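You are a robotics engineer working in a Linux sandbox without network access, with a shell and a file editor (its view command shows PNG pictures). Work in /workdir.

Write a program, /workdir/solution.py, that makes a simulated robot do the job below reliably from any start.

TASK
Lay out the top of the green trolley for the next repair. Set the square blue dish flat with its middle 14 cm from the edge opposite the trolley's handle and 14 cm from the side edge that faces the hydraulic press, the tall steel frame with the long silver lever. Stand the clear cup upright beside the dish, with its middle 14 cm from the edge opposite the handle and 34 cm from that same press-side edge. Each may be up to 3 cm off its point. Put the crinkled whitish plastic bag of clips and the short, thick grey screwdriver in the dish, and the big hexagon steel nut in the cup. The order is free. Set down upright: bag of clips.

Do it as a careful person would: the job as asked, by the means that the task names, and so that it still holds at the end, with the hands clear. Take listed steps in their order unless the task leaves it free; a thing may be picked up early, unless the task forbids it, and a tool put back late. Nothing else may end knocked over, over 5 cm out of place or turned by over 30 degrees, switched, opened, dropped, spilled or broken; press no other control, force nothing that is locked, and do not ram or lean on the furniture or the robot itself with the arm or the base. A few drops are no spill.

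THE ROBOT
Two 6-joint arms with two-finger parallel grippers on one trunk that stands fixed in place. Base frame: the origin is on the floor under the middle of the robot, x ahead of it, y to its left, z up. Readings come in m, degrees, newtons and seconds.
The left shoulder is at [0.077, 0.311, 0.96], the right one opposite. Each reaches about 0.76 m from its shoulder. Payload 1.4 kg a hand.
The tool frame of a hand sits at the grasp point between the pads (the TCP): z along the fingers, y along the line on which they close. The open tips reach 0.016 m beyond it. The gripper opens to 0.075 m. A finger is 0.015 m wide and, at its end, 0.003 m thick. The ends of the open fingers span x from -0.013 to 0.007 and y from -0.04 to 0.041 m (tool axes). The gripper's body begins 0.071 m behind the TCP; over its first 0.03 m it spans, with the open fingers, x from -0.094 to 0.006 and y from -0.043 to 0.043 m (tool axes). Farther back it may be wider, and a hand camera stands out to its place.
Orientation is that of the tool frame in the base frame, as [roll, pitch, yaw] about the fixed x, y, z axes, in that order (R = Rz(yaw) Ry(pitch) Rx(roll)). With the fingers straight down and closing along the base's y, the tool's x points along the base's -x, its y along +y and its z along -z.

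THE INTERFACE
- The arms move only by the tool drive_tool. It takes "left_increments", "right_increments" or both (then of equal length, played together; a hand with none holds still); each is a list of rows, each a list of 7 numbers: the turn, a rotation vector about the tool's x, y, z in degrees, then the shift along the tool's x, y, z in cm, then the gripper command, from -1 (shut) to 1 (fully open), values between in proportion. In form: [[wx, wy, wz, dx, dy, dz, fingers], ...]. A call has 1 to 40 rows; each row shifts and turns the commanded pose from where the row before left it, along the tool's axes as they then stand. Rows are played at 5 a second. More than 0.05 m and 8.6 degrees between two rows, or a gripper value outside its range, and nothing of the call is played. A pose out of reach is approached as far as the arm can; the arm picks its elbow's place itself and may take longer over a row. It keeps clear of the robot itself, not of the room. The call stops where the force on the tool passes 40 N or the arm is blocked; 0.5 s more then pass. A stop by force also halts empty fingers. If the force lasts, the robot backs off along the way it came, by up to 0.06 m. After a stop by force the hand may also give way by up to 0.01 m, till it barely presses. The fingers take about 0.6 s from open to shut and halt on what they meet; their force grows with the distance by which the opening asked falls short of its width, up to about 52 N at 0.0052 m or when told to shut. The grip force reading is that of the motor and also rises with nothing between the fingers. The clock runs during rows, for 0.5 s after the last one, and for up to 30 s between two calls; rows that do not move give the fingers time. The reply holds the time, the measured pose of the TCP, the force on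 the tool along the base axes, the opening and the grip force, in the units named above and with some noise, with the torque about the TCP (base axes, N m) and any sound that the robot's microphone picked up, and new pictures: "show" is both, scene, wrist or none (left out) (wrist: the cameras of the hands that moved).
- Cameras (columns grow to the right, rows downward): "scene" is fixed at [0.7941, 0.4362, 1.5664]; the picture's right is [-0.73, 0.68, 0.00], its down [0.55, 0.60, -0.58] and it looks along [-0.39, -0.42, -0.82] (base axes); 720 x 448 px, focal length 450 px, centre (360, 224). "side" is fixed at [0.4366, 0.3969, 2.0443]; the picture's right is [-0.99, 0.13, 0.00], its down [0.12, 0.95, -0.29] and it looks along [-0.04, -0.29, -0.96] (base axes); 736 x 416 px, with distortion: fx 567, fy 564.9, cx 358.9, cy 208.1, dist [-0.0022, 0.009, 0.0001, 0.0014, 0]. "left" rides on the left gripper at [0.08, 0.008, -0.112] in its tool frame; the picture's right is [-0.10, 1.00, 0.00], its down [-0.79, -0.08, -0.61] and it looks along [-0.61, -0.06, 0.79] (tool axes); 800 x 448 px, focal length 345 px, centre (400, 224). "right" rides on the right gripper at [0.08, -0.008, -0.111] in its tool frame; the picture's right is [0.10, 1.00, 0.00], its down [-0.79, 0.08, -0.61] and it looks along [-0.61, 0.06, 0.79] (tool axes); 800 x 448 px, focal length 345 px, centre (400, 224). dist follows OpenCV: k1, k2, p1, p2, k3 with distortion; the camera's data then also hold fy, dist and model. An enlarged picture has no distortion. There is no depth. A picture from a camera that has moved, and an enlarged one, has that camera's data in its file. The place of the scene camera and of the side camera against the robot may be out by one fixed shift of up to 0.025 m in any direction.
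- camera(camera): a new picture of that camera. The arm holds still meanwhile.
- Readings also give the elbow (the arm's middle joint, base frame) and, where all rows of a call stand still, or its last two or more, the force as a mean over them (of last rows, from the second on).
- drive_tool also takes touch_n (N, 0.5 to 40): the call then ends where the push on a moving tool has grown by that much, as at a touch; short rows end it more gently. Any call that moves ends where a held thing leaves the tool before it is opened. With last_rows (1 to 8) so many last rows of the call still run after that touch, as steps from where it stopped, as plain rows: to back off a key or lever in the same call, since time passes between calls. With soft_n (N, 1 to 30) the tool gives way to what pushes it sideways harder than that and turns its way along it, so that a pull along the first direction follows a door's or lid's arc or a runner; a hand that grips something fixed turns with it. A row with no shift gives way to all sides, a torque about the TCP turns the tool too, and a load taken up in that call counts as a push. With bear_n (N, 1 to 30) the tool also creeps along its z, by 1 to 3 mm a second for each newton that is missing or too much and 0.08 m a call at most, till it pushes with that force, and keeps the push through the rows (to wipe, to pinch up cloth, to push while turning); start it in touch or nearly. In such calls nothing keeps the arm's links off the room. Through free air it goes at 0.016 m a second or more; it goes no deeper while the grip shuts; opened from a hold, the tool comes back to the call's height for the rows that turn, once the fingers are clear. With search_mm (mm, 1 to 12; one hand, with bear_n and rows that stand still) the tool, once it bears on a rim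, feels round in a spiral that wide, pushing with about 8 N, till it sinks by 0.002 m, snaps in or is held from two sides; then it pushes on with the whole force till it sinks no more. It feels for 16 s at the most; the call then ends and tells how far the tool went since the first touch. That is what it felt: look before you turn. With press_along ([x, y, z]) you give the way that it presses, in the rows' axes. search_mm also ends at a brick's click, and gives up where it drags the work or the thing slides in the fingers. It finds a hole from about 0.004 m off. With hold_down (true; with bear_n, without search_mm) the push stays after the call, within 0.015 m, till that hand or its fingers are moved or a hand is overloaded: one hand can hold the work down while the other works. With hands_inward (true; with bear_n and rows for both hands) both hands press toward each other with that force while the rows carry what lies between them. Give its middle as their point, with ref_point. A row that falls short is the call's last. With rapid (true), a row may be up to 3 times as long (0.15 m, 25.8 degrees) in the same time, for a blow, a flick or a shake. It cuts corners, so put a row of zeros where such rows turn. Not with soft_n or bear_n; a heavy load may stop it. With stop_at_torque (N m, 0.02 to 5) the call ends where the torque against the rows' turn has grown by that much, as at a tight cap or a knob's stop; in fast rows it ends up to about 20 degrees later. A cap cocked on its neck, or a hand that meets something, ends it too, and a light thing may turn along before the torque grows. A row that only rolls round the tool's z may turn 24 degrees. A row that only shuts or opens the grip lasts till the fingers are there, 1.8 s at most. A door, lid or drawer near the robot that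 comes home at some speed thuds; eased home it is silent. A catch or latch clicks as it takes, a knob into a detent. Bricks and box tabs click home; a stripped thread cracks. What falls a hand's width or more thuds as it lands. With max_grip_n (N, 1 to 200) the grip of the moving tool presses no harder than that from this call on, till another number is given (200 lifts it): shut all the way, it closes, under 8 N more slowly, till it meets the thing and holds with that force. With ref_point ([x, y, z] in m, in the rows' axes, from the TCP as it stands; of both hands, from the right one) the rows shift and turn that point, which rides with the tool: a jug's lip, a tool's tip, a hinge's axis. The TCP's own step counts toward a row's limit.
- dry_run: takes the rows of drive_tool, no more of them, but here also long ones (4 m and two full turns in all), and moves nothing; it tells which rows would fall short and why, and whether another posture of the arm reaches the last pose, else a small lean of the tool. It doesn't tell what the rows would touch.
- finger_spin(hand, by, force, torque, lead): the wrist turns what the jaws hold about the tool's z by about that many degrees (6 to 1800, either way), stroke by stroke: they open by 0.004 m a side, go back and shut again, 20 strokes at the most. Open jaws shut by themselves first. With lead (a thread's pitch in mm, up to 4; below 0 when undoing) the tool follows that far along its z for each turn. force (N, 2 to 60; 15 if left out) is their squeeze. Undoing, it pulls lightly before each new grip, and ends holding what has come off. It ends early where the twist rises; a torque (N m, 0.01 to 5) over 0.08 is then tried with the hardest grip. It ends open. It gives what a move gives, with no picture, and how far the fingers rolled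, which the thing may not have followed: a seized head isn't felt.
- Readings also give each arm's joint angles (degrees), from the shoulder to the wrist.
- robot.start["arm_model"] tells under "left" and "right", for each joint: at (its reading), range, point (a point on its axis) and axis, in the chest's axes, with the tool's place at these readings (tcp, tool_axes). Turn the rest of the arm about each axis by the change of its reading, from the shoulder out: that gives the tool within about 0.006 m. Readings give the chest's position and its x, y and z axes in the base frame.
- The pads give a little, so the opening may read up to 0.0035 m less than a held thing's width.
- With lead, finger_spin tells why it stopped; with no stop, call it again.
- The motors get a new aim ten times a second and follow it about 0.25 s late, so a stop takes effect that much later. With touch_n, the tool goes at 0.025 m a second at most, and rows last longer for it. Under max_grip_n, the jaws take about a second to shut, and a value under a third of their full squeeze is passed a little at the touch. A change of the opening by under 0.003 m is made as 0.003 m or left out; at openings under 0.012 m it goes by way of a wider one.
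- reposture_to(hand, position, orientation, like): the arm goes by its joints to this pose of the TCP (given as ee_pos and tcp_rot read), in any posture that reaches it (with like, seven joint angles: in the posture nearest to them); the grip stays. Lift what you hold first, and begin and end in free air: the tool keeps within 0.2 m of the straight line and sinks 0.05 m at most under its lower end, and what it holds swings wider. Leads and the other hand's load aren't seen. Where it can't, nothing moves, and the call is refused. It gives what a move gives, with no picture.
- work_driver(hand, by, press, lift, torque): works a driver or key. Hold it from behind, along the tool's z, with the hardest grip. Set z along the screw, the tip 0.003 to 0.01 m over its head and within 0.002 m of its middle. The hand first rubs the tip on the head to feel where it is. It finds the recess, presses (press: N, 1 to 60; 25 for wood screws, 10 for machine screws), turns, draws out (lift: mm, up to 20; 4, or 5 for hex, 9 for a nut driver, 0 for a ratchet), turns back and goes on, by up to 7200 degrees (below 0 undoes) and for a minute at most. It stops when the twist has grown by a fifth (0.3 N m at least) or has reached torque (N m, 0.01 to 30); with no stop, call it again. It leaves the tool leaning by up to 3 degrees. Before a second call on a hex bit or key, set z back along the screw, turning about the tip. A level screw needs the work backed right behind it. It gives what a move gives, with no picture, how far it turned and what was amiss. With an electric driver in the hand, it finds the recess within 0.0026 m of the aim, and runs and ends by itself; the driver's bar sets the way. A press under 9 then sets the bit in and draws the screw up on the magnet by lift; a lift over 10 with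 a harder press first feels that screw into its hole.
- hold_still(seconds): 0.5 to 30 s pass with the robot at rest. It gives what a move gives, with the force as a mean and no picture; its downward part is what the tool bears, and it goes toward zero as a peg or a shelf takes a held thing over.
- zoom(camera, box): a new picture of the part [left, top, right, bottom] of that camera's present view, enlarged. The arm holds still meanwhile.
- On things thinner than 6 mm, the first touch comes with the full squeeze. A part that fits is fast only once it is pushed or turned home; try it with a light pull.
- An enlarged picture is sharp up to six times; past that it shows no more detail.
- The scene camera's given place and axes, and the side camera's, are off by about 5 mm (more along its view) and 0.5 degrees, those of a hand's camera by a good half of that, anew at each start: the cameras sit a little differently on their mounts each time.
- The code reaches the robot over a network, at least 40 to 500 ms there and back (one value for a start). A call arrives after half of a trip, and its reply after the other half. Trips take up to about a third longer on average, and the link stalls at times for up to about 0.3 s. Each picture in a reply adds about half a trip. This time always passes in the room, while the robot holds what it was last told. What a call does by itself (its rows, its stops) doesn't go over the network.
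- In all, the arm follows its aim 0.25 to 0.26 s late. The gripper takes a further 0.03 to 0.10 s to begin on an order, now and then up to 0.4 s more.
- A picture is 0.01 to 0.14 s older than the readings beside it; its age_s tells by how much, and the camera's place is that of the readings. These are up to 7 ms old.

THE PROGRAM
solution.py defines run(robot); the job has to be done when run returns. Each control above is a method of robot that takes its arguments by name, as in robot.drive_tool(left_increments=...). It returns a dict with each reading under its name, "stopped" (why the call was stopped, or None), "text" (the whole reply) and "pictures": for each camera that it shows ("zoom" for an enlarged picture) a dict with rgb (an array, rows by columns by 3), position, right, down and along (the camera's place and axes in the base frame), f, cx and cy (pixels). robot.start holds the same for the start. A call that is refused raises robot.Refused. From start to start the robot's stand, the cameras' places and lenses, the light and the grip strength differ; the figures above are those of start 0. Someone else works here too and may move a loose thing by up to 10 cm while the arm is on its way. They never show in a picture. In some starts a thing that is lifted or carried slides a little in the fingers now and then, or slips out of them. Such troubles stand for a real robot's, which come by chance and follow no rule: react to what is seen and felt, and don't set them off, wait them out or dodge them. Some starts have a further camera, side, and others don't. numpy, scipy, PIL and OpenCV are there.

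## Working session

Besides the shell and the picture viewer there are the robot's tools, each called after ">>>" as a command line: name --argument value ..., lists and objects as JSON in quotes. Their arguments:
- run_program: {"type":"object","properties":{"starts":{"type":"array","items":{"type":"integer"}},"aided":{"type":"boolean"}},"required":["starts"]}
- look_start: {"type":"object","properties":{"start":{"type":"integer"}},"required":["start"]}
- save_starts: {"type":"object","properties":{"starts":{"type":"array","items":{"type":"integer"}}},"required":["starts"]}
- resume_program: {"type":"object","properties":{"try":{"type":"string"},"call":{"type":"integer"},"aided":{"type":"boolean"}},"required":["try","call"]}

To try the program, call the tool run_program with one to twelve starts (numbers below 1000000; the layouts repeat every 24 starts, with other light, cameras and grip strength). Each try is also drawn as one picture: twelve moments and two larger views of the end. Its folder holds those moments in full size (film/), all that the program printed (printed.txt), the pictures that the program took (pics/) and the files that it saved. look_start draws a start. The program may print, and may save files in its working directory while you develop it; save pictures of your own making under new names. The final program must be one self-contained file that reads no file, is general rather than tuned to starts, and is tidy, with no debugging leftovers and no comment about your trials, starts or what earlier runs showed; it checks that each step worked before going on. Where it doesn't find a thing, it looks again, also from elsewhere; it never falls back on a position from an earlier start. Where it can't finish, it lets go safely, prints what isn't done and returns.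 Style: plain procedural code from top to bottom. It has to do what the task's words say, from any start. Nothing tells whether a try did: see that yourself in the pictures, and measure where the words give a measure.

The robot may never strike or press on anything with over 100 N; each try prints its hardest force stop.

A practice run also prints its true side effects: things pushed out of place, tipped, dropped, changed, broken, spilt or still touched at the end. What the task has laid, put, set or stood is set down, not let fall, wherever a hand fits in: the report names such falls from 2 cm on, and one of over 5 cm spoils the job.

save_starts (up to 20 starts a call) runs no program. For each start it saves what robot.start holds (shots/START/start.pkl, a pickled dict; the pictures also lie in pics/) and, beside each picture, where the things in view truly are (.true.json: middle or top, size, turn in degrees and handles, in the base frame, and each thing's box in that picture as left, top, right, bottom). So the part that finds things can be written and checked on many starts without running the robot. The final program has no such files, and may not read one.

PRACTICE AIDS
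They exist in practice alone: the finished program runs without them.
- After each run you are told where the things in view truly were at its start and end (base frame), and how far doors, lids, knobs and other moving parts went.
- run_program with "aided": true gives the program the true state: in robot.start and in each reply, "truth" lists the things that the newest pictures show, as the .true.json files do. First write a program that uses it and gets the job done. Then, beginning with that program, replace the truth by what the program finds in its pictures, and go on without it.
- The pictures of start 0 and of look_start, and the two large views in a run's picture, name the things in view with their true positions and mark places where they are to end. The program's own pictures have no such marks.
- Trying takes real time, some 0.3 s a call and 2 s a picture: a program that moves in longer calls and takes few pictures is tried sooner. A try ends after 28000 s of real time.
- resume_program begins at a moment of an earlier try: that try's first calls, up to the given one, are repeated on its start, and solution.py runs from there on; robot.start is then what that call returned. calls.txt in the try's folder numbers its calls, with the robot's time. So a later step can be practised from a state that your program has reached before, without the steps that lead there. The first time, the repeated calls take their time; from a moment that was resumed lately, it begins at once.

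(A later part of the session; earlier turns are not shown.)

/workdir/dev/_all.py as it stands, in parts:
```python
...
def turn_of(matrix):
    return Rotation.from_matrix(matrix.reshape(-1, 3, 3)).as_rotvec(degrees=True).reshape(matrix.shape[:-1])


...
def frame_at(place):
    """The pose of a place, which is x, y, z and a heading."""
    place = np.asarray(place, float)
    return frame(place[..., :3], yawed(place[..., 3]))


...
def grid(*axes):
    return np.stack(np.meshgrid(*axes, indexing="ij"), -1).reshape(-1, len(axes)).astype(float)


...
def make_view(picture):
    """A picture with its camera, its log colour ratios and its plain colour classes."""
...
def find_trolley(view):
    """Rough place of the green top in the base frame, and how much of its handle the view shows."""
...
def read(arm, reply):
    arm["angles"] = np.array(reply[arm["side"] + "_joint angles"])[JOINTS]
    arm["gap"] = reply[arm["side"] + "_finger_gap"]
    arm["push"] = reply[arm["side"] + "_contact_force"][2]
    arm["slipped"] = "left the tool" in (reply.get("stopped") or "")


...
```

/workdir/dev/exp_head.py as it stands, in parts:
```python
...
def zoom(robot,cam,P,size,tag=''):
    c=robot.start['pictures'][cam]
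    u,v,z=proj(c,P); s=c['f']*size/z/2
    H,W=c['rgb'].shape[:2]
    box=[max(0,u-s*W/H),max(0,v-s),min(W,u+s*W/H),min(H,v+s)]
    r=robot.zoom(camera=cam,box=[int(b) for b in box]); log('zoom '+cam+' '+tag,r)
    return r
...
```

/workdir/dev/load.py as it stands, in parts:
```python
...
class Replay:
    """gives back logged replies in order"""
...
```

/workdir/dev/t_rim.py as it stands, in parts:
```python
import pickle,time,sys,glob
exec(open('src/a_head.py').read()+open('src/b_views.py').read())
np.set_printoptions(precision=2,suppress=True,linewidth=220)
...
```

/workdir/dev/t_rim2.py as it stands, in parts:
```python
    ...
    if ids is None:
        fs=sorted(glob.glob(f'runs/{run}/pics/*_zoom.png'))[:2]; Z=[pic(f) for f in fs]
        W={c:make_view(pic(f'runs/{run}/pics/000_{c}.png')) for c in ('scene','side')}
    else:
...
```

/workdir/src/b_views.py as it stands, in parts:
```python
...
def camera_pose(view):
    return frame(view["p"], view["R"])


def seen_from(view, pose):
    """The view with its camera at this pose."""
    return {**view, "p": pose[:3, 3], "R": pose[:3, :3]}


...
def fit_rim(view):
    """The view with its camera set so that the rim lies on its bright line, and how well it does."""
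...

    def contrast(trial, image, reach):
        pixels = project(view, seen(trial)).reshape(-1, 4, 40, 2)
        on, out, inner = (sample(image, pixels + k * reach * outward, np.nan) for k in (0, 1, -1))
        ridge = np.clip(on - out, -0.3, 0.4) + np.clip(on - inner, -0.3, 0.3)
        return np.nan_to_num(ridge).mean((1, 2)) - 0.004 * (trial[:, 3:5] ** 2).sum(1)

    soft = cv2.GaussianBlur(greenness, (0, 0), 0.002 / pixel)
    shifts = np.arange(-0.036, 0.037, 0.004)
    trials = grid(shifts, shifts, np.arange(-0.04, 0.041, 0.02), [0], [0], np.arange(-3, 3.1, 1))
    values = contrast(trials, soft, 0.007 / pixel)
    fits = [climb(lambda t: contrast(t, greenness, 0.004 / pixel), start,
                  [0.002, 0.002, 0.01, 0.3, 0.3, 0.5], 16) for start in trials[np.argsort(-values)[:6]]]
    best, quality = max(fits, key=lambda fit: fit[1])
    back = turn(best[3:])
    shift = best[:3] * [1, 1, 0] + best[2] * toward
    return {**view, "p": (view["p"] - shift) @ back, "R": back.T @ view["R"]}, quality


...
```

```bash
cd /workdir && cat src/g_*.py src/h_*.py
```

```text
# ---------------------------------------------------------------- planning

# The ways to grip each shape, the best first: where the fingers pinch it (in its own frame, closing along y) and
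# at every how many degrees round it, how wide they open to take it and to let it go, the openings at which they
# hold it, and with what force. The further ways are for a thing that lies against a wall.
GRIPS = {
    "dish": [{"spots": [(x, 0.097, 0.0165) for x in (0, -0.03, 0.03)], "every": 90,
              "take": 0.03, "free": 0.02, "held": (0.001, 0.012), "force": 40}],
    "cup": [{"spots": [(0, 0.0405, 0.087)], "every": 15,
             "take": 0.026, "free": 0.024, "held": (0.001, 0.01), "force": 14}],
    "bag": [{"spots": [(x, 0, 0.058) for x in (0, -0.015, 0.015)], "every": 360,
             "take": FULL_GAP, "free": FULL_GAP, "held": (0.025, 0.062), "force": 14}],
    "screwdriver": [{"spots": [(x, 0, 0.015) for x in (-0.018, -0.03, -0.005)], "every": 360,
                     "take": 0.058, "free": 0.054, "held": (0.025, 0.047), "force": 25},
                    {"spots": [(0.047, 0, 0.017)], "every": 360,
                     "take": 0.017, "free": 0.02, "held": (0.001, 0.009), "force": 45},
                    {"spots": [(x, 0, 0.021) for x in (-0.03, -0.055)], "every": 360,
                     "take": 0.047, "free": 0.05, "held": (0.025, 0.045), "force": 35}],
    "nut": [{"spots": [(0, 0, 0.025)], "every": 30,
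             "take": 0.05, "free": 0.037, "held": (0.021, 0.035), "force": 30},
            {"spots": [(0, 0, 0.026)], "every": 10,
             "take": 0.04, "free": 0.037, "held": (0.021, 0.035), "force": 30}],
    "lying nut": [{"spots": [(0, 0, 0.014)], "every": 30,
                   "take": 0.054, "free": 0.046, "held": (0.021, 0.043), "force": 30},
                  {"spots": [(0, 0, 0.018)], "every": 10,
                   "take": 0.048, "free": 0.046, "held": (0.021, 0.043), "force": 30}],
}
PINCH = np.array([0, 0, 0.008])   # in the tool frame
ROOM_HALF, ROOM_CELL, ROOM_LEVEL = 0.4, 0.0025, 0.003
ENOUGH, AMPLE = 0.002, 0.02
LIFTS = (0.018, 0.045, 0.06, 0.12, 0.15)


def map_room(bench, left_out):
    """For each height, the level distance to the nearest obstacle that reaches up to it."""
    rim = np.array([box_ring(-x, x, -y, y, RIM_HEIGHT) for x, y in (TOP_HALF - 0.002, TOP_HALF + 0.002)])
    posts = grid(*(np.r_[-half + np.arange(0, 0.022, 0.002), half - np.arange(0, 0.022, 0.002)] for half in TOP_HALF),
                 [RIM_HEIGHT])
    points = [skin(rim, 0.002), posts]
    for name, thing in bench["things"].items():
        if name not in left_out:
            with_flap = [1, 1, 1.5 if name == "carton" else 1]
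            points.append(placed(SKINS[thing["shape"]] * with_flap, thing["place"]))
    points = np.vstack(points)
    places = np.arange(-ROOM_HALF, ROOM_HALF, ROOM_CELL) + ROOM_CELL / 2
    heights = np.zeros((len(places), len(places)))
    np.maximum.at(heights, tuple(((points[:, :2] + ROOM_HALF) / ROOM_CELL).astype(int).T), points[:, 2])
    heights[places > TOP_HALF[0] + 0.015] = 0.21
    heights[:, places * bench["press side"] > TOP_HALF[1] + 0.035] = 0.22
    levels = []
    for level in np.arange(0, 0.23, ROOM_LEVEL):
        free = np.uint8(heights < max(level - 0.002, 0.005))
        levels.append(cv2.distanceTransform(free, cv2.DIST_L2, 5) - cv2.distanceTransform(1 - free, cv2.DIST_L2, 5))
    return (np.minimum(levels, 200) - 0.5) * ROOM_CELL


def clearance(room, points, poses):
    """The least level distance between these points and any obstacle, at each of a stack of poses."""
    least = []
    for chunk in np.array_split(poses, 1 + len(poses) // 200):
        cells = (posed(points, chunk) + [ROOM_HALF, ROOM_HALF, 0]) / [ROOM_CELL, ROOM_CELL, ROOM_LEVEL]
        i, j, k = np.moveaxis(np.clip(cells.astype(int), 0, np.roll(room.shape, -1) - 1), -1, 0)
        least.append(room[k, i, j].min(-1))
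    return np.concatenate(least)


def hand_points(gap):
    """Points on the hand, and on the way of its fingertips as they shut."""
    swept = grid([-0.007, 0.007], np.arange(-gap / 2, gap / 2, 0.002), [0.016])
    return np.vstack([skin(part, 0.005 if k < 2 else 0.012) for k, part in enumerate(hand_parts(gap))] + [swept])


def thing_points(shape):
    """Points on a thing's sides and sole."""
    parts = SHAPES[shape]
    soles = [skin(np.array([part[0], part[0] * 0 + part[0].mean(0)]), 0.012) for part in parts]
    return np.vstack([skin(part, 0.007) for part in parts] + soles)


def holds_on(shape, grip):
    """Poses of the hand against a thing in which it can hold it, and how much each is disliked."""
    holds, dislikes = [], []
    headings = (0,) if "nut" in shape else (0, 180)
    for (k, spot), around, heading, lean in itertools.product(
            enumerate(grip["spots"]), range(0, 360, grip["every"]), headings, (10, 20, 30, 40)):
        axes = yawed(heading) @ turn([0, -lean, 0]) @ FINGERS_DOWN
        holds.append(frame_at([0, 0, 0, around]) @ frame(spot - axes @ PINCH, axes))
        askew = shape == "lying nut" and around % 90 > 0
        dislikes.append(0.003 * (k > 0) + 0.01 * askew + (0.001 if "nut" in shape else 0.00008) * abs(lean - 18))
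    return np.array(holds), np.array(dislikes) + 0.06 * GRIPS[shape].index(grip)


def plan_carry(room, arm, shape, grip, hold, start, goal):
    """The lowest roomy way for the hand that takes a thing from above one place to above another.

    Returns its worth and its poses, or None."""
    back = np.linalg.inv(hold)
    points = np.vstack([hand_points(grip["held"][1]), posed(thing_points(shape), back)])
    aside = np.cross(UP, goal[:3] - start[:3])
    aside /= np.linalg.norm(aside) + 1e-9
    ways = []
    for lift in LIFTS:
        first, last = (raised(frame_at(place), max(0, lift - place[2])) @ hold for place in (start, goal))
        middle = ((first + last) @ back)[:3, 3] / 2
        for offset, turned in itertools.product((0, -0.02, 0.02, -0.045, 0.045, -0.08, 0.08), (0.5, 0, 1)):
            halfway = between(arm, first, last, [turned])[0] @ back
            via = frame(middle + offset * aside, halfway[:3, :3]) @ hold
            poses = np.vstack([between(arm, a, b, np.linspace(0, 1, 8)) for a, b in ((first, via), (via, last))])
            room_left = clearance(room, points, raised(poses, -0.01))
            if room_left[1:].min() > min(ENOUGH, max(room_left[0], -ENOUGH)):
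                worth = (np.minimum(room_left, AMPLE).mean() + min(room_left.min(), AMPLE)
                         - 0.15 * lift - 0.02 * abs(offset) - 0.001 * (turned != 0.5))
                ways.append((worth, [first, via, last], poses))
    for worth, way, poses in sorted(ways, key=lambda way: -way[0])[:4]:
        if reach_margin(arm, poses).min() >= 0:
            return worth, way
    return None


def plan_move(bench, name, goals, dislikes, least=ENOUGH, in_hand=None):
    """The best arm, grip, hold, goal and way to bring a thing to one of the goals, or None.

    least is the room that the hand needs where it takes the thing; in_hand is the arm, the grip and the hold
    where the thing has already been taken up."""
    shape, place = bench["things"][name]["shape"], bench["things"][name]["place"]
    thing = frame_at(place)
    pick_map, room = map_room(bench, [name]), map_room(bench, [name] + contents(bench, name))
    goal_room = clearance(room, thing_points(shape), frame_at(goals))
    goals, dislikes, goal_room = (each[goal_room > ENOUGH] for each in (goals, dislikes, goal_room))
    options = []
    for arm, grip in itertools.product(bench["arms"], GRIPS[shape]) if in_hand is None else [in_hand[:2]]:
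        if in_hand is None:
            holds, hold_dislikes = holds_on(shape, grip)
            pick_room = clearance(pick_map, hand_points(grip["take"]), thing @ holds)
            pick_reach = np.minimum(reach_margin(arm, thing @ holds), reach_margin(arm, raised(thing @ holds, 0.045)))
            for missed in bench["misses"]:
                if missed["grip"] is grip and missed["arm"] is arm:
                    hold_dislikes += 0.015 * (np.linalg.norm(pose_gap(holds, missed["hold"])[:, 3:], axis=1) < 12)
        else:
            holds, hold_dislikes, pick_room, pick_reach = in_hand[2][None], np.zeros(1), np.ones(1), np.full(1, 10)
        h, g = np.nonzero(((pick_room > least) & (pick_reach >= 0))[:, None] & np.ones(len(goals), bool))
        if len(h) == 0:
            continue
        puts = frame_at(goals[g]) @ holds[h]
        rooms = np.minimum([pick_room[h], clearance(room, hand_points(grip["free"]), puts), goal_room[g]], AMPLE)
        reach = np.minimum(pick_reach[h], reach_margin(arm, raised(puts, 0.02)))
        worth = (rooms.min(0) + 0.5 * rooms.sum(0) + 0.0009 * np.minimum(reach, 10) - hold_dislikes[h] - dislikes[g]
                 - (0.0003 if name == "dish" else 0.00003) * np.abs(wrapped(goals[g, 3] - place[3])))
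        options += [(worth[k], arm, grip, holds[h[k]], goals[g[k]])
                    for k in np.flatnonzero((rooms[1] > ENOUGH) & (reach >= 0))]
    plans = []
    for worth, arm, grip, hold, goal in sorted(options, key=lambda option: -option[0])[:30]:
        carry = plan_carry(room, arm, shape, grip, hold, place, goal)
        if carry is not None:
            plans.append({"worth": worth + carry[0], "name": name, "arm": arm, "grip": grip, "hold": hold,
                          "goal": goal, "way": carry[1], "home": home_spot(bench, name)})
        if len(plans) == 4:
            break
    return max(plans, key=lambda plan: plan["worth"], default=None)


# ---------------------------------------------------------------- the job

ORDER = ("dish", "bag", "screwdriver", "cup", "nut")
HOMES = {"bag": "dish", "screwdriver": "dish", "nut": "cup"}
FROM_PRESS_SIDE = {"dish": 0.14, "cup": 0.34}
FROM_FAR_EDGE = 0.14
NEAR_ENOUGH = 0.014


def asked_spot(bench, name):
    edge = TOP_HALF + RIM_HALF_WIDTH
    return np.array([FROM_FAR_EDGE - edge[0], bench["press side"] * (edge[1] - FROM_PRESS_SIDE[name])])


def home_spot(bench, name):
    """Where the thing that is to hold this one stands, as a shift of a place."""
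    return bench["things"][HOMES[name]]["place"] * [1, 1, 0, 0] if name in HOMES else np.zeros(4)


def is_in(bench, name, home):
    things = bench["things"]
    if name not in things or home not in things:
        return False
    inverse_home = np.linalg.inv(frame_at(things[home]["place"]))
    if home == "cup":
        return np.linalg.norm(posed(things[name]["place"][None, :3], inverse_home)[0, :2]) < CUP_FOOT
    points = posed(placed(SKINS[things[name]["shape"]], things[name]["place"]), inverse_home)
    return np.abs(points[:, :2]).max() < DISH_HALF + 0.003


def contents(bench, home):
    return [name for name in HOMES if home in FROM_PRESS_SIDE and is_in(bench, name, home)]


def is_done(bench, name):
    if not is_seen(bench, name):
        return False
    if name in HOMES:
        return is_in(bench, name, HOMES[name])
    return np.linalg.norm(bench["things"][name]["place"][:2] - asked_spot(bench, name)) < NEAR_ENOUGH


def goals_of(bench, name):
    """The places at which a thing may end, and how much each is disliked."""
    things = bench["things"]
    if name not in HOMES:
        headings = np.arange(0, 360, 90 if name == "dish" else 15)
        return grid(*asked_spot(bench, name)[:, None], [0], headings), np.zeros(len(headings))
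    home = things[HOMES[name]]["place"]
    if name == "nut":
        return grid(*home[:2, None], [CUP_HEIGHT + 0.02], np.arange(0, 360, 30)), np.zeros(12)
    waiting = [other for other in ("bag", "screwdriver")
               if other != name and other in things and not is_in(bench, other, "dish")]
    goals = np.array([[*placed(np.array([[0, side * y, DISH_FLOOR]]), home + [0, 0, 0, heading])[0], home[3] + heading]
                      for heading in range(0, 360, 90) for side in (-1, 1)
                      for y in ((0.05,) if waiting else (0.056, 0.05, 0.044, 0.038, 0.025, 0))])
    dislikes = np.zeros(len(goals))
    for other in waiting:
        dislikes -= 0.25 * np.linalg.norm(goals[:, :2] - things[other]["place"][:2], axis=1)
    return goals, dislikes


def deep_in_cup(above, hold, gap):
    """The lowest place for the nut, from one above the cup's middle, at which the opened fingers clear the wall."""
    points = posed(hand_points(gap), frame_at(above * [0, 0, 0, 1]) @ hold)
    shifts = grid(*[np.arange(-0.012, 0.013, 0.002)] * 2)
    outside = np.linalg.norm(points[:, :2] + shifts[:, None], axis=-1) > CUP_MOUTH - 0.005
    heights = CUP_HEIGHT + 0.003 - np.where(outside, points[:, 2], 1).min(1)
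    best = np.argmin(heights + 0.2 * np.linalg.norm(shifts, axis=1))
    return np.r_[above[:2] + shifts[best], heights[best], above[3]]


def spare_places(bench, name, keep_from=None):
    """Free places on the top's floor near a thing, farther than it is from a spot, and how much each is disliked."""
    things = bench["things"]
    place = things[name]["place"]
    goals = place * [1, 1, 0, 1] + grid(*[np.arange(-0.15, 0.16, 0.03)] * 2, [0], [0])
    good = (np.abs(goals[:, :2]) < TOP_HALF).all(1)
    good &= rest_height(goals, {key: things[key] for key in things if key != name}) == 0
    if keep_from is not None:
        good &= np.linalg.norm(goals[:, :2] - keep_from[:2], axis=1) > np.linalg.norm((place - keep_from)[:2]) + 0.05
    return goals[good], 0.15 * np.linalg.norm(goals[good, :2] - place[:2], axis=1)


def plan_clearing(bench, name):
    """A plan that sets another thing aside so that this one can be brought home, or None."""
    things = bench["things"]
    for spot in (things[name]["place"], goals_of(bench, name)[0].mean(0)):
        others = [other for other in ORDER if other != name and is_seen(bench, other)]
        for other in sorted(others, key=lambda other: np.linalg.norm((things[other]["place"] - spot)[:2]))[:2]:
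            plan = plan_move(bench, other, *spare_places(bench, other, spot))
            if plan is not None:
                after = {**bench, "things": {**things, other: {**things[other], "place": plan["goal"]}}}
                if plan_move(after, name, *goals_of(after, name), least=-ENOUGH) is not None:
                    return plan
    return None


def plan_next(bench):
    """The plan for the first waiting thing that can be brought home, else for one that is in its way; or None."""
    waiting = [name for name in ORDER if not is_done(bench, name)
               and is_seen(bench, name) and is_seen(bench, HOMES.get(name, name))]
    waiting.sort(key=lambda name: name != bench["cleared for"])
    for name in waiting:
        plan = plan_move(bench, name, *goals_of(bench, name), -ENOUGH if name == bench["cleared for"] else ENOUGH)
        if plan is not None:
            return plan
    for name in waiting:
        plan = plan_move(bench, name, *goals_of(bench, name), least=-ENOUGH) or plan_clearing(bench, name)
        if plan is not None:
            bench["cleared for"] = name
            return plan
    return None


# ---------------------------------------------------------------- handling

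TRAVEL_HEIGHT = 0.19
MOST_MOVES = 24


def at_height(pose, height):
    return raised(pose, max(0, height - pose[2, 3]))


def park(robot, arm):
    """Takes the empty hand straight up and back to its place beside the work."""
    pose = hand_pose(arm)
    if np.linalg.norm(pose_gap(pose, arm["rest"])[:3]) < 0.04:
        return
    if pose[2, 3] < TRAVEL_HEIGHT:
        drive(robot, arm, [raised(pose, 0.035)], 0.008)
        drive(robot, arm, [at_height(pose, TRAVEL_HEIGHT + 0.01)], 0.02)
    arm["fingers"] = 1.0
    drive(robot, arm, [arm["rest"]])


def second_sight(robot):
    """The start's readings and pictures taken anew, with both arms swung out of the cameras' way."""
    sight = {**robot.start, "pictures": {}}
    for side in ("left", "right"):
        park(robot, make_arm(robot.start, side, np.eye(4)))
    for camera in robot.start["pictures"]:
        reply = robot.camera(camera=camera)
        sight = {**sight, **reply, "pictures": {**sight["pictures"], **reply["pictures"]}}
    return sight


def vantage(bench, spot):
    """An arm and a pose of its hand from which its camera looks down on a spot."""
    options = []
    for arm, short in itertools.product(bench["arms"], np.arange(0.05, 0.4, 0.05)):
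        way = spot - arm["true"]["point"][0, :2]
        axes = yawed(np.degrees(np.arctan2(way[1], way[0]))) @ turn([0, -30, 0]) @ FINGERS_DOWN
        pose = frame([*(spot - short * way / np.linalg.norm(way)), TRAVEL_HEIGHT + 0.03], axes)
        options.append((min(reach_margin(arm, pose), 4) - 10 * short - np.linalg.norm(way), arm, pose))
    return max(options, key=lambda option: option[0])[1:]


def survey(bench):
    """Finds everything afresh with both hands out of the way, and looks from above for what is missing."""
    robot, things = bench["robot"], bench["things"]
    for arm in bench["arms"]:
        park(robot, arm)
    for name, thing in things.items():
        thing.update(shape=name, seen=False)
    search(bench, look(bench, bench["arms"]))
    spots = [things[name]["place"][:2] for name in ORDER if name in things and not is_seen(bench, name)]
    for spot in spots + list(grid([-0.11, 0.11], [-0.12, 0.12])):
        if all(is_seen(bench, name) for name in ORDER):
            break
        arm, pose = vantage(bench, spot)
        drive(robot, arm, [pose])
        search(bench, look(bench, [arm]))
        park(robot, arm)


def take(bench, plan):
    """Comes down on a thing, looking again on the way, and shuts the fingers; returns the hold, or None."""
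    robot, things, name, arm, grip = bench["robot"], bench["things"], plan["name"], plan["arm"], plan["grip"]

    def grasp():
        return frame_at(things[name]["place"]) @ plan["hold"]

    def missed():
        bench["misses"].append(plan)

    above = SKINS[things[name]["shape"]][:, 2].max() + things[name]["place"][2] + 0.035
    sighted, seen = False, any(miss["name"] == name for miss in bench["misses"])
    for height, stride in ((TRAVEL_HEIGHT, 0.026), (above, 0.015)):
        if not drive(robot, arm, [at_height(grasp(), height)], stride):
            return missed()
        if locate(bench, look(bench, [arm]), NAMES):
            return None
        sighted, seen = sighted or arm["sighted"], seen or is_seen(bench, name)
        arm["fingers"] = 2 * grip["take"] / FULL_GAP - 1
    if not (sighted and seen and settle(robot, arm, at_height(grasp(), above - 0.008))
            and drive(robot, arm, [raised(grasp(), 0.004)], 0.006, touch_n=16)):
        return missed()
    look(bench, [arm], fixed=False)
    if not settle(robot, arm, grasp()):
        return missed()
    set_fingers(robot, arm, 0, max_grip_n=grip["force"])
    if not is_held(arm, grip):
        set_fingers(robot, arm, grip["take"])
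        return missed()
    return np.linalg.inv(frame_at(things[name]["place"])) @ hand_pose(arm)


def is_held(arm, grip):
    least, most = grip["held"]
    return least <= arm["gap"] <= most


def is_lost(arm):
    return arm["slipped"] or arm["gap"] < 0.001


def ride_along(bench, name, arm, hold):
    """Tells a held thing and its contents at the places to which the hand has brought them."""
    things, pose = bench["things"], hand_pose(arm) @ np.linalg.inv(hold)
    old = things[name]["place"]
    swing = wrapped(np.degrees(np.arctan2(pose[1, 0], pose[0, 0])) - old[3])
    change = frame_at([*pose[:3, 3], old[3] + swing]) @ np.linalg.inv(frame_at(old))
    for each in [name] + contents(bench, name):
        place = things[each]["place"]
        things[each]["place"] = np.r_[posed(place[None, :3], change)[0], place[3] + swing]


def carry(bench, plan, hold):
    """Carries the held thing to above its goal, planning anew where the room has changed.

    Returns the place at which to set it down, or None where it has slipped out."""
    robot, things, name, arm, grip = bench["robot"], bench["things"], plan["name"], plan["arm"], plan["grip"]
    others = [each for each in NAMES if each not in [name] + contents(bench, name)]
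    for _ in range(4):
        first, *rest = (pose @ np.linalg.inv(plan["hold"]) @ hold for pose in plan["way"])
        arrived = (drive(robot, arm, [first], 0.008) and is_held(arm, grip)
                   and settle(robot, arm, first, 0.006) and drive(robot, arm, rest, 0.018))
        ride_along(bench, name, arm, hold)
        if is_lost(arm):
            return None
        if not is_held(arm, grip):
            break
        moved = locate(bench, look(bench, [arm]), others)
        ride_along(bench, name, arm, hold)
        if arrived and not moved:
            return plan["goal"] + home_spot(bench, name) - plan["home"]
        plan = (plan_move(bench, name, *goals_of(bench, name), in_hand=(arm, grip, hold))
                or plan_move(bench, name, *spare_places(bench, name), in_hand=(arm, grip, hold)))
        if plan is None:
            break
    return things[name]["place"] * [1, 1, 0, 1]


def set_down(robot, arm, pose):
    """Lowers the hand to a pose, at the end in short steps till what it holds is borne, and stops pressing."""
    height = hand_pose(arm)[2, 3] - pose[2, 3]
    settle(robot, arm, raised(pose, height), 0.004)
    if height > 0.025 and not is_lost(arm) and drive(robot, arm, [raised(pose, 0.019)], 0.008, touch_n=16):
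        settle(robot, arm, raised(pose, 0.016), 0.003)
    for height in (0.007, 0.001, -0.003):
        if is_lost(arm) or not drive(robot, arm, [raised(pose, height)], 0.004):
            break
        held_up = hand_pose(arm)[2, 3] - pose[2, 3] - height
        if arm["push"] + 1000 * held_up > 10:
            break
    play(robot, arm, arm["angles"][None])
    arm["lead"] = np.zeros(6)


def move(bench, plan):
    """Takes a thing up, carries it, sets it down and lets go."""
    robot, name, arm = bench["robot"], plan["name"], plan["arm"]
    hold = take(bench, plan)
    if hold is None:
        return
    goal = carry(bench, plan, hold)
    if goal is not None:
        if goal[2] > CUP_HEIGHT:
            goal = deep_in_cup(goal, hold, plan["grip"]["free"])
        set_down(robot, arm, frame_at(goal) @ hold)
        ride_along(bench, name, arm, hold)
    set_fingers(robot, arm, plan["grip"]["free"])


def run(robot):
    bench = set_up(robot, robot.start) or set_up(robot, second_sight(robot))
    if bench is None:
        print("Nothing is done: the trolley or the press beside it wasn't found.")
        return
    survey(bench)
    for _ in range(MOST_MOVES):
        plan = plan_next(bench)
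        if plan is None:
            break
        move(bench, plan)
        survey(bench)
    for name in ORDER:
        if not is_done(bench, name):
            print(f"Not done: the {name}", "isn't in its place." if is_seen(bench, name) else "wasn't found.")
```

```bash
cd /workdir && cat dev/load.py dev/tail.py; ls runs | tr '\n' ' '; ls shots | tr '\n' ' '; ls runs/022_start206 runs/022_start206/pics | head -60
```

```text
import pickle,time,sys,glob,os,json
PARTS=sorted(glob.glob('/workdir/src/*.py'))
exec(compile(''.join(open(p).read() for p in PARTS),'/workdir/dev/_all.py','exec'))
open('/workdir/dev/_all.py','w').write(''.join(open(p).read() for p in PARTS))
np.set_printoptions(precision=3,suppress=True,linewidth=220)
NM={'dish':'weight tray','cup':'mixing cup','bag':'bag of clips','screwdriver':'stubby screwdriver','nut':'nut','carton':'open carton'}
def overlay(v,things):
    im=np.zeros((448,800,3),np.uint8); r=v['rgb'].astype(np.uint8).copy(); r[v['hidden']]//=2; im[:r.shape[0],:r.shape[1]]=r
    for n,t in things.items():
        for P in thing_parts(t):
            u=project(v,P)
            if u.min()>-5000: cv2.polylines(im,[cv2.convexHull(np.int32(u*16))],True,(255,0,255) if t.get('seen',1) else (255,0,0),1,cv2.LINE_AA,4)
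    return im
def unpack(r):
    r=dict(r); r['pictures']={c:{**p,'rgb':cv2.imdecode(p['rgb'],1)} for c,p in r['pictures'].items()}
    return r
class Replay:
    """gives back logged replies in order"""
    Refused=RuntimeError
    def __init__(s,run):
        s.L=pickle.load(open(f'/workdir/runs/{run}/log.pkl','rb')); s.start=unpack(s.L[0][2]); s.i=0
    def __getattr__(s,name):
        def call(**k):
            s.i+=1; n,kk,r=s.L[s.i]
            assert n==name,(s.i,n,name)
            return unpack(r)
        return call
def views_of(run,upto=10**9):
    """all looks of a run: (call index, views, truth), re-placed with the present code"""
    rb=Replay(run); b=set_up(rb,rb.start); L=rb.L; out=[]
    while rb.i+1<len(L) and rb.i<upto:
        n,k,r=L[rb.i+1]
        if n=='drive_tool' and not k.get('show'):
            rb.i+=1
            for a in b['arms']:
                read(a,r); a['aim']=a['angles']
                if a['side']+'_increments' in k: a['fingers']=k[a['side']+'_increments'][-1][-1]
            continue
        j=rb.i+1; arms=[]
        while j<len(L) and L[j][0]=='drive_tool' and L[j][1].get('show'):
            arms+=[a for a in b['arms'] if a['side']+'_increments' in L[j][1]]; j+=1
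        V=look(b,arms,j<len(L) and L[j][0]=='zoom')
        yield rb.i,b,V,L[rb.i][2].get('truth',[])


# ================= development logging
import pickle, time, traceback
np.set_printoptions(precision=3, suppress=True, linewidth=250)
_LOG, _OUT, _B = [], open('trace.txt', 'w'), {}
_NM = {'dish':'weight tray','cup':'mixing cup','bag':'bag of clips','screwdriver':'stubby screwdriver','nut':'nut','carton':'open carton'}
def _say(*a):
    print('[%d]' % (len(_LOG) - 1), *a, file=_OUT, flush=True)
def _truth(r):
    return {n: t for n in _NM for t in r.get('truth', []) if t['name'] == _NM[n] and 'centre' in t}
def _pack(r):
    r = dict(r)
    r['pictures'] = {c: {**p, 'rgb': cv2.imencode('.png', np.asarray(p['rgb']), [cv2.IMWRITE_PNG_COMPRESSION, 1])[1]} for c, p in (r.get('pictures') or {}).items()}
    return r
class _Spy:
    def __init__(s, robot):
        s.robot, s.start, s.Refused = robot, robot.start, robot.Refused
        _LOG.append(('start', {}, _pack(robot.start)))
        for t in robot.start.get('truth', []):
            if t['name'] == 'tool trolley top tray': _B['c0'] = np.array(t['top'])
        _B['truth'] = _truth(robot.start)
    def __getattr__(s, name):
        def call(**k):
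            r = getattr(s.robot, name)(**k)
            _LOG.append((name, k, _pack(r)))
            extra = [l for l in r['text'].split('\n') if not l.startswith(('left', 'right', 'chest', 'clock')) and 'times' not in l and 'stops so far' not in l and 'stopped in' not in l and l.strip()]
            extra = [l for l in extra if 'stops so far' not in l and l.strip() not in str(r['stopped'])]
            if r['stopped'] or extra: _say('  !!', name, r['stopped'], extra)
            if r.get('pictures'):
                for n, t in _truth(r).items():
                    o = _B['truth'].get(n)
                    if o is None or np.abs(np.subtract(o['centre'], t['centre'])).max() > 0.0015 or abs(o['tilt'] - t['tilt']) > 1.5 or abs(o['yaw'] - t['yaw']) > 3:
                        _say('     truth', n, np.array(t['centre']) - _B.get('c0', 0), 'yaw', t['yaw'], 'tilt', t['tilt'], 'foot %.3f' % (t['foot_top_z'][0] - 0.725))
                        _B['truth'][n] = t
            return r
        return call
def _wrap(name, after):
    f = globals()[name]
    def g(*a, **k):
        out = f(*a, **k)
        try: after(out, *a, **k)
        except Exception: _say('log error', traceback.format_exc())
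        return out
    globals()[name] = g
def _last():
    return [r for n, k, r in _LOG if 'clock' in r][-1]
def _drive(out, robot, arm, poses, *a, **k):
    p = hand_pose(arm); e = -pose_gap(p, poses[-1]); r = _last(); h = arm['side']
    _say('drive', h[0], 't%.0f' % r['clock'], poses[-1][:3, 3], attitude(arm, poses[-1]).round(), 'err', (e[:3] * 1000).round(1), e[3:].round(1), 'F', r[h + '_contact_force'], 'gap', arm['gap'], '' if out else 'STOPPED')
def _fingers(out, robot, arm, gap, **k):
    _say('fingers', gap, k, '->', arm['gap'], out[arm['side'] + '_grip_force'], hand_pose(arm)[:3, 3])
def _locate(out, bench, views, names):
    _B['bench'] = bench
    parts = []
    for n in names:
        t = bench['things'].get(n)
        if t is None: parts.append(n + ' NONE'); continue
        tr = _B['truth'].get(n)
        where = ((t['place'][:2] + _B['c0'][:2] - tr['centre'][:2]) * 1000).round().astype(int) if tr and 'c0' in _B else t['place'][:2]
        parts.append('%s%s%s%s' % (t['shape'][:3] + t['shape'][len(n):][:4], '' if t['seen'] else '?', str(where).replace(' ', ',').replace(',,', ',').replace('[,', '['), '/'.join('%d' % (100 * m) for m in t['marks'])))
    _say('locate', len(views), *parts, 'MOVED %s' % out if out else '')
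def _plan(out, bench, name, *a, **k):
    if out is None: return _say('PLAN', name, None)
    a = out['arm']; pick = frame_at(bench['things'][name]['place']) @ out['hold']; put = frame_at(out['goal']) @ out['hold']
    _say('PLAN', name, bench['things'][name]['place'], a['side'], 'pick', pick[:3, 3], attitude(a, pick)[:2].round(), 'put', put[:3, 3], attitude(a, put)[:2].round(), 'via', out['way'][1][:3, 3])
_place_hand_view = place_hand_view
def place_hand_view(bench, arm, view):
    before = hand_pose(arm); out = _place_hand_view(bench, arm, view); e = pose_gap(before, hand_pose(arm))
    _say('  hand view', arm['side'][0], out is not None, (e[:3] * 1000).round(1), e[3:].round(1), len(arm['tip shifts']))
    return out
_wrap('cup_is_filled', lambda out, *a: _say('cup filled', out)); _wrap('drive', _drive); _wrap('set_fingers', _fingers); _wrap('locate', _locate); _wrap('plan_move', _plan)
_run = _run0 = run
def run(robot):
    t0 = time.time()
    try:
        _run(_Spy(robot))
    except Exception:
        _say(traceback.format_exc()); print(traceback.format_exc()[-600:])
    pickle.dump(_LOG, open('log.pkl', 'wb'))
    print('calls', len(_LOG), 'real %.0f' % (time.time() - t0))
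003_start2 004_start4 005_start0 005_start1 005_start11 005_start14 005_start22 005_start6 005_start8 005_start9 006_start0 006_start2 007_start0 007_start2 008_start1 008_start2 008_start3 009_start10 009_start12 009_start13 009_start15 009_start16 009_start17 009_start5 009_start7 010_start18 010_start19 010_start20 010_start21 011_start23 011_start24 011_start25 011_start26 012_start0 013_start23 013_start26 013_start27 013_start28 014_start100 014_start101 014_start102 014_start103 014_start104 014_start105 015_start106 015_start107 015_start108 015_start109 015_start110 015_start111 016_start104 016_start110 018_start104 019_start104 020_start30 020_start31 020_start32 020_start33 021_start34 021_start35 022_start200 022_start201 022_start202 022_start203 022_start204 022_start205 022_start206 022_start207 022_start208 022_start209 022_start210 022_start211 024_start206 025_start206 0 1 10 104 11 12 13 14 15 16 17 18 19 2 20 206 21 22 23 24 25 26 27 28 29 3 30 31 32 33 34 35 36 37 38 39 4 5 6 7 8 9 runs/022_start206:
calls.txt
film
film.png
pics
printed.txt
solution.py

runs/022_start206/pics:
000_left.json
000_left.png
000_right.json
000_right.png
000_scene.json
000_scene.png
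000_side.json
000_side.png
001_zoom.json
001_zoom.png
002_zoom.json
002_zoom.png
006_left.json
006_left.png
007_right.json
007_right.png
009_zoom.json
009_zoom.png
010_zoom.json
010_zoom.png
013_left.json
013_left.png
014_zoom.json
014_zoom.png
015_zoom.json
015_zoom.png
018_left.json
018_left.png
019_zoom.json
019_zoom.png
020_zoom.json
020_zoom.png
025_left.json
025_left.png
036_left.json
036_left.png
037_zoom.json
037_zoom.png
038_zoom.json
038_zoom.png
051_left.json
051_left.png
052_right.json
052_right.png
053_zoom.json
053_zoom.png
054_zoom.json
054_zoom.png
057_right.json
057_right.png
058_zoom.json
```

```bash
cd /workdir && cat > dev/t_rough.py <<'EOF'
exec(open('dev/load.py').read())
def pic(f):
    j=json.load(open(f[:-4]+'.json')); return {**j,'rgb':cv2.imread(f)[...,::-1].copy()}
dirs=sorted(glob.glob('shots/*'),key=lambda d:int(d.split('/')[1]))+sorted(glob.glob('runs/01[45]_*'))+sorted(glob.glob('runs/02[245]_*'))
for d in dirs:
    out=[]
    for c in ('scene','side'):
        f=f'{d}/pics/000_{c}.png'
        if os.path.exists(f):
            tr,h=find_trolley(make_view(pic(f))); out.append('%s %s %d'%(c,tr[[0,1,3]].round(3),h))
    print(d,*out)
EOF
python3 dev/t_rough.py
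```

```text
shots/0 scene [0.514 0.048 0.   ] 299 side [0.508 0.048 0.   ] 306
shots/1 scene [ 0.58  -0.006  0.   ] 166 side [ 0.58  -0.012  0.   ] 303
shots/2 scene [0.514 0.018 0.   ] 24 side [0.496 0.018 0.   ] 354
shots/3 scene [ 0.526  0.054 -3.   ] 2 side [0.538 0.072 0.   ] 338
shots/4 scene [0.55  0.024 0.   ] 31 side [0.562 0.    0.   ] 78
shots/5 scene [0.514 0.    0.   ] 103 side [ 0.496 -0.018  0.   ] 306
shots/6 scene [0.502 0.036 3.   ] 255 side [0.496 0.024 0.   ] 243
shots/7 scene [ 0.562 -0.024  0.   ] 292 side [ 0.55  -0.024  0.   ] 310
shots/8 scene [ 0.514 -0.03  -3.   ] 63 side [ 0.49  -0.006  0.   ] 303
shots/9 scene [ 0.52   0.024 -3.   ] 301 side [0.514 0.048 0.   ] 283
shots/10 scene [0.58  0.024 0.   ] 254 side [0.55  0.018 0.   ] 352
shots/11 scene [ 0.502 -0.018 -3.   ] 52 side [ 0.508 -0.012  0.   ] 311
shots/12 scene [ 0.562 -0.018  0.   ] 243 side [ 0.544 -0.012  0.   ] 2
shots/13 scene [ 0.532 -0.012  0.   ] 223 side [ 0.514 -0.024  0.   ] 3
shots/14 scene [ 0.598 -0.006 -3.   ] 70 side [ 0.574 -0.006  0.   ] 341
shots/15 scene [  0.586   0.024 -90.   ] 0 side [ 0.526 -0.006  0.   ] 303
shots/16 scene [0.472 0.018 3.   ] 310 side [ 0.484  0.    -3.   ] 349
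shots/17 scene [ 0.502 -0.006  0.   ] 75 side [0.502 0.    0.   ] 0
shots/18 scene [ 0.514 -0.018  0.   ] 260 side [0.49  0.006 0.   ] 295
shots/19 scene [0.49  0.012 0.   ] 293 side [0.496 0.03  0.   ] 294
shots/20 scene [0.496 0.018 0.   ] 287 side [0.514 0.012 0.   ] 289
shots/21 scene [ 0.526 -0.024 -3.   ] 315 side [ 0.508 -0.006  0.   ] 303
shots/22 scene [ 0.526 -0.042  6.   ] 383 side [ 0.52  -0.006  0.   ] 295
shots/23 scene [ 0.532 -0.018  0.   ] 236 side [ 0.514 -0.018  0.   ] 341
shots/24 scene [ 0.508  0.018 -3.   ] 276 side [0.514 0.024 0.   ] 292
shots/25 scene [ 0.562 -0.012  0.   ] 79 side [0.538 0.006 0.   ] 374
shots/26 scene [ 0.502 -0.018  0.   ] 133 side [ 0.514 -0.03   0.   ] 0
shots/27 scene [0.502 0.012 0.   ] 278 side [0.496 0.048 6.   ] 331
shots/28 scene [ 0.562 -0.036 -6.   ] 185 side [ 0.562 -0.024  0.   ] 0
shots/29 scene [ 0.52  -0.012  0.   ] 28 side [0.532 0.012 0.   ] 348
shots/30 scene [ 0.514  0.012 -3.   ] 39 side [0.508 0.048 0.   ] 337
shots/31 scene [0.514 0.018 0.   ] 257 side [0.544 0.    0.   ] 346
shots/32 scene [0.538 0.018 0.   ] 33 side [0.532 0.    0.   ] 343
shots/33 scene [0.502 0.048 0.   ] 48 side [0.49  0.066 0.   ] 307
shots/34 scene [ 0.58 -0.03  0.  ] 95 side [ 0.58  -0.006  0.   ] 0
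shots/35 scene [ 0.52  0.   -3.  ] 26 side [ 0.52  -0.006  0.   ] 343
shots/36 scene [0.556 0.012 0.   ] 170 side [0.574 0.024 0.   ] 339
shots/37 scene [0.508 0.006 0.   ] 97 side [0.49  0.012 0.   ] 292
shots/38 scene [ 0.538 -0.012  0.   ] 186 side [ 0.562 -0.006  0.   ] 323
shots/39 scene [ 0.526 -0.018 -3.   ] 0 side [0.514 0.012 0.   ] 299
shots/104 scene [ 0.502 -0.006  3.   ] 277 side [0.514 0.    0.   ] 343
shots/206 scene [ 0.55  -0.018 -6.   ] 301 side [ 0.55  -0.018  0.   ] 276
runs/014_start100 scene [0.58  0.018 0.   ] 75 side [0.58  0.012 0.   ] 308
runs/014_start101 scene [ 0.526 -0.036 -3.   ] 0 side [0.526 0.    0.   ] 290
runs/014_start102 scene [0.526 0.066 0.   ] 224 side [0.514 0.06  0.   ] 344
runs/014_start103 scene [ 0.562 -0.048 -3.   ] 0 side [ 0.562 -0.036  0.   ] 298
runs/014_start104 scene [ 0.502 -0.006  3.   ] 277 side [0.514 0.    0.   ] 343
runs/014_start105 scene [0.568 0.036 0.   ] 66 side [0.526 0.024 0.   ] 333
runs/015_start106 scene [ 0.586 -0.03   0.   ] 251 side [ 0.586 -0.012  0.   ] 110
runs/015_start107 scene [ 0.49  -0.012  3.   ] 316 side [ 0.514 -0.006  3.   ] 313
runs/015_start108 scene [ 0.58  -0.006  0.   ] 298 side [ 0.568 -0.006  0.   ] 290
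runs/015_start109 scene [ 0.496 -0.018  3.   ] 319 side [ 0.508 -0.03   0.   ] 333
runs/015_start110 scene [0.556 0.012 0.   ] 338 side [0.556 0.    0.   ] 271
runs/015_start111 scene [ 0.526 -0.024  0.   ] 219 side [ 0.514 -0.024  0.   ] 327
runs/022_start200 scene [0.538 0.006 3.   ] 45 side [ 0.532 -0.018  0.   ] 296
runs/022_start201 scene [0.538 0.066 0.   ] 17 side [0.532 0.048 0.   ] 257
runs/022_start202 scene [ 0.568 -0.012  3.   ] 352 side [ 0.568 -0.018  0.   ] 122
runs/022_start203 scene [0.52  0.006 0.   ] 184 side [0.508 0.    0.   ] 290
runs/022_start204 scene [ 0.556 -0.024 -3.   ] 210 side [0.55  0.006 0.   ] 301
runs/022_start205 scene [ 0.502 -0.024  0.   ] 82 side [ 0.526 -0.006  0.   ] 339
runs/022_start206 scene [ 0.55  -0.018 -6.   ] 301 side [ 0.55  -0.018  0.   ] 276
runs/022_start207 scene [0.52  0.048 0.   ] 208 side [ 0.52  -0.024  0.   ] 297
runs/022_start208 scene [0.514 0.006 0.   ] 329 side [0.508 0.    0.   ] 143
runs/022_start209 scene [ 0.508 -0.006  0.   ] 271 side [ 0.514 -0.006  0.   ] 291
runs/022_start210 scene [ 0.514 -0.018  0.   ] 115 side [ 0.508 -0.024  0.   ] 290
runs/022_start211 scene [ 0.496 -0.024 -6.   ] 258 side [0.496 0.    0.   ] 0
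runs/024_start206
runs/025_start206
```

```bash
cd /workdir && cp -r src dev/src_v11 && python3 - <<'EOF'
import re
p='src/b_views.py'; s=open(p).read()
old='''    shifts = np.arange(-0.036, 0.037, 0.004)
    trials = grid(shifts, shifts, np.arange(-0.04, 0.041, 0.02), [0], [0], np.arange(-3, 3.1, 1))
    values = contrast(trials, soft, 0.007 / pixel)
'''
new='''    shifts = np.arange(-0.048, 0.049, 0.004)
    trials = grid(shifts, shifts, np.arange(-0.04, 0.041, 0.02), [0], [0], np.arange(-11, 11.1, 1))
    values = np.concatenate([contrast(chunk, soft, 0.007 / pixel) for chunk in np.array_split(trials, 30)])
'''
assert old in s; open(p,'w').write(s.replace(old,new))
EOF
cat > dev/t_rim3.py <<'EOF'
exec(open('dev/load.py').read())
def pic(f):
    j=json.load(open(f[:-4]+'.json')); return {**j,'rgb':cv2.imread(f)[...,::-1].copy()}
runs=sorted(glob.glob('runs/01[0-5]_*')+glob.glob('runs/02[0-5]_*'))
k=int(sys.argv[1])
for run in runs[k::2]:
    name=run.split('/')[1]
    try:
        if os.path.exists(run+'/log.pkl'):
            rb=Replay(name); cams=[c for c in rb.start['pictures'] if c not in('left','right')]
            Z=[rb.zoom()['pictures']['zoom'] for _ in cams]; W={c:make_view(rb.start['pictures'][c]) for c in cams}
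        else:
            cams=[c for c in ('scene','side') if os.path.exists(f'{run}/pics/000_{c}.png')]
            Z=[pic(f) for f in sorted(glob.glob(f'{run}/pics/*_zoom.png'))[:len(cams)]]
            W={c:make_view(pic(f'{run}/pics/000_{c}.png')) for c in cams}
    except Exception as e:
        print(name,'skip',repr(e)[:60]); continue
    tr,h=max((find_trolley(w) for w in W.values()),key=lambda f:f[1]); base=np.linalg.inv(frame_at(tr)); out=[]
    t0=time.time()
    for z in Z:
        v=make_view(z); v2,q=fit_rim(seen_from(v,base@camera_pose(v)))
        T=camera_pose(v)@np.linalg.inv(camera_pose(v2))
        out.append('q %.2f at %s turn %s'%(q,(T[:3,3]*1000).round().astype(int),turn_of(T[:3,:3]).round(1)))
    print(name,tr[[0,1,3]],*out,'%.1fs'%(time.time()-t0),flush=True)
EOF
(OMP_NUM_THREADS=1 python3 dev/t_rim3.py 0 > /tmp/r0.txt 2>&1 &  OMP_NUM_THREADS=1 python3 dev/t_rim3.py 1 > /tmp/r1.txt 2>&1; wait); sort /tmp/r0.txt /tmp/r1.txt
```

```text
010_start18 [0.49  0.006 0.   ] q 0.49 at [506 -22 736] turn [-0.6 -0.2  0.7] q 0.47 at [490  -2 730] turn [-0.1  0.   0.3] 1.7s
010_start19 [0.496 0.03  0.   ] q 0.38 at [551   0 758] turn [ 0.3 -0.2  0.1] q 0.45 at [506   8 730] turn [ 0.1  0.2 -0. ] 1.7s
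010_start20 [0.514 0.012 0.   ] q 0.50 at [512  -2 732] turn [-0.2  0.2  0.2] q 0.44 at [516   4 730] turn [-0.2  0.5 -0.1] 1.7s
010_start21 [ 0.526 -0.024 -3.   ] q 0.48 at [518 -35 732] turn [-0.6  0.2  0.1] q 0.45 at [519 -27 736] turn [-0.3  0.3  0. ] 1.8s
011_start23 [ 0.514 -0.018  0.   ] q 0.42 at [520 -38 727] turn [-0.7 -0.6  0.4] q 0.44 at [513 -28 729] turn [0.  0.1 0.2] 1.8s
011_start24 [0.514 0.024 0.   ] q 0.41 at [507  26 731] turn [ 0.1 -0.2 -0.3] q 0.44 at [513  19 723] turn [-0.3  0.  -0. ] 1.7s
011_start25 [0.538 0.006 0.   ] q 0.40 at [552 -14 718] turn [ 0.1 -0.7 -0.1] q 0.49 at [548 -16 733] turn [-0.1  0.   0.3] 1.7s
011_start26 [ 0.502 -0.018  0.   ] q 0.36 at [517 -32 734] turn [ 0.1 -0.  -0.1] q 0.60 at [511 -31 722] turn [-0.3 -0.3 -0.3] 1.6s
012_start0 [0.508 0.048 0.   ] 0.0s
013_start23 skip AssertionError((2, 'drive_tool', 'zoom'))
013_start26 skip AssertionError((2, 'drive_tool', 'zoom'))
013_start27 skip AssertionError((2, 'drive_tool', 'zoom'))
013_start28 skip AssertionError((2, 'drive_tool', 'zoom'))
014_start100 [0.58  0.012 0.   ] q 0.46 at [569  -5 728] turn [-0.3  0.1 -0.1] q 0.46 at [578   3 721] turn [ 0.1  0.2 -0. ] 1.7s
014_start101 [0.526 0.    0.   ] q 0.46 at [528 -19 740] turn [ 0.7 -0.2 -0.1] q 0.39 at [524 -24 723] turn [-0.  -0.1 -0.3] 1.5s
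014_start102 [0.514 0.06  0.   ] q 0.48 at [525  45 727] turn [0.1 0.  0.2] q 0.57 at [527  42 727] turn [-0.3 -0.   0.1] 1.6s
014_start103 [ 0.562 -0.036  0.   ] q 0.47 at [560 -29 726] turn [-0.1 -0.2 -0.1] q 0.37 at [560 -39 726] turn [-0.1  0.  -0.2] 1.8s
014_start104 [0.514 0.    0.   ] q 0.49 at [502 -23 735] turn [-0.6 -0.2  0.2] q 0.53 at [502 -21 731] turn [-0.2 -0.1 -0.2] 1.5s
014_start105 [0.526 0.024 0.   ] q 0.39 at [533  25 728] turn [ 0.4 -0.5  0.4] q 0.43 at [525  25 733] turn [-0.1 -0.1  0.3] 1.7s
015_start106 [ 0.586 -0.03   0.   ] q 0.39 at [586 -24 725] turn [0.  0.9 0.5] q 0.48 at [584 -21 729] turn [ 0.   0.1 -0. ] 1.5s
015_start107 [ 0.49  -0.012  3.   ] q 0.38 at [509 -26 731] turn [-0.3 -0.3  0.3] q 0.50 at [514 -30 733] turn [-0.5  0.2  0.5] 1.6s
015_start108 [ 0.58  -0.006  0.   ] q 0.53 at [579 -11 722] turn [ 0.2 -0.3  0.1] q 0.44 at [569 -15 732] turn [-0.2  0.3 -0.2] 1.6s
015_start109 [ 0.508 -0.03   0.   ] q 0.45 at [512 -33 745] turn [-0.2  0.  -0.2] q 0.55 at [507 -34 726] turn [-0.2  0.3 -0.2] 1.6s
015_start110 [0.556 0.012 0.   ] q 0.55 at [557   7 720] turn [ 0.5 -0.2 -0.4] q 0.48 at [552  -6 735] turn [-0.2 -0.2  0.1] 1.6s
015_start111 [ 0.514 -0.024  0.   ] q 0.41 at [518 -26 727] turn [ 0.2 -0.1 -0.2] q 0.40 at [517 -30 729] turn [-0.1 -0.   0.3] 1.6s
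020_start30 [0.508 0.048 0.   ] q 0.40 at [517  18 725] turn [-0.1 -0.2  0.1] q 0.50 at [515  28 731] turn [-0.2  0.3  0.1] 1.7s
020_start31 [0.544 0.    0.   ] q 0.46 at [541  -5 732] turn [0.3 0.2 0.4] q 0.49 at [546  -4 726] turn [-0.1  0.4  0.2] 1.7s
020_start32 [0.532 0.    0.   ] q 0.46 at [532  -5 730] turn [-0.6 -0.3 -0.4] q 0.51 at [533  -2 720] turn [ 0.3 -0.2 -0.4] 1.6s
020_start33 [0.49  0.066 0.   ] q 0.47 at [509  38 735] turn [-0.4 -0.3  0.5] q 0.52 at [499  42 730] turn [-0.2  0.2 -0.1] 1.5s
021_start34 [ 0.58 -0.03  0.  ] q 0.53 at [579  -9 723] turn [-0.3 -0.2 -0.3] q 0.60 at [579 -12 727] turn [-0.3  0.1  0.1] 1.7s
021_start35 [ 0.52  -0.006  0.   ] q 0.42 at [519  -9 729] turn [-0.1 -0.1  0.1] q 0.50 at [522 -11 726] turn [-0.1  0.1 -0.2] 1.6s
022_start200 [ 0.532 -0.018  0.   ] q 0.48 at [521 -11 722] turn [ 0.4  0.2 -0.5] q 0.41 at [535 -23 737] turn [-0.   0.2  0. ] 1.6s
022_start201 [0.532 0.048 0.   ] q 0.34 at [527  36 733] turn [-0.2 -0.5  0.1] q 0.37 at [530  45 722] turn [ 0.2 -0.7  0. ] 1.3s
022_start202 [ 0.568 -0.012  3.   ] q 0.44 at [563 -27 740] turn [-0.3 -0.3 -0.5] q 0.49 at [565 -28 734] turn [ 0.  -0.   0.3] 1.7s
022_start203 [0.508 0.    0.   ] q 0.41 at [508  12 740] turn [ 0.1  0.6 -0.3] q 0.33 at [508  -3 727] turn [-0.  -0.2  0.2] 1.5s
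022_start204 [0.55  0.006 0.   ] q 0.39 at [557   0 721] turn [-0.  -0.2  0.2] q 0.45 at [548   2 731] turn [-0.1 -0.2 -0.1] 1.5s
022_start205 [ 0.526 -0.006  0.   ] q 0.39 at [519 -35 737] turn [-0.3  0.1  0.4] q 0.45 at [515 -32 732] turn [-0.3  0.2  0.3] 1.6s
022_start206 [ 0.55  -0.018 -6.   ] q 0.39 at [549 -28 724] turn [ 0.3 -0.3  0. ] q 0.51 at [547 -22 734] turn [-0.  -0.1 -0.1] 1.5s
022_start207 [ 0.52  -0.024  0.   ] q 0.43 at [518 -24 723] turn [ 0.2 -0.3 -0.3] q 0.41 at [522 -29 727] turn [-0.1  0.2  0.2] 1.6s
022_start208 [0.514 0.006 0.   ] q 0.52 at [503 -16 728] turn [-0.2 -0.   0.2] q 0.46 at [501  -7 731] turn [-0.  -0.3  0.2] 1.6s
022_start209 [ 0.514 -0.006  0.   ] q 0.43 at [504  -8 734] turn [0.1 0.2 0.1] q 0.42 at [515 -10 723] turn [-0.   0.3  0.2] 1.6s
022_start210 [ 0.508 -0.024  0.   ] q 0.47 at [499 -28 734] turn [ 0.2  0.3 -0.1] q 0.38 at [508 -30 728] turn [-0.2 -0.1 -0. ] 1.5s
022_start211 [ 0.496 -0.024 -6.   ] q 0.47 at [496 -16 738] turn [-0.2  0.5  0.2] q 0.55 at [496  -9 731] turn [-0.3 -0.1 -0.2] 1.6s
024_start206 [ 0.55  -0.018 -3.   ] q 0.51 at [547 -23 735] turn [ 0.7  0.2 -0.2] q 0.40 at [550 -26 726] turn [ 0.2 -0.3  0.2] 1.6s
025_start206 [ 0.55  -0.018 -6.   ] q 0.49 at [547 -23 735] turn [ 0.7  0.2 -0.1] q 0.40 at [549 -26 726] turn [ 0.3 -0.4  0.2] 1.6s
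```

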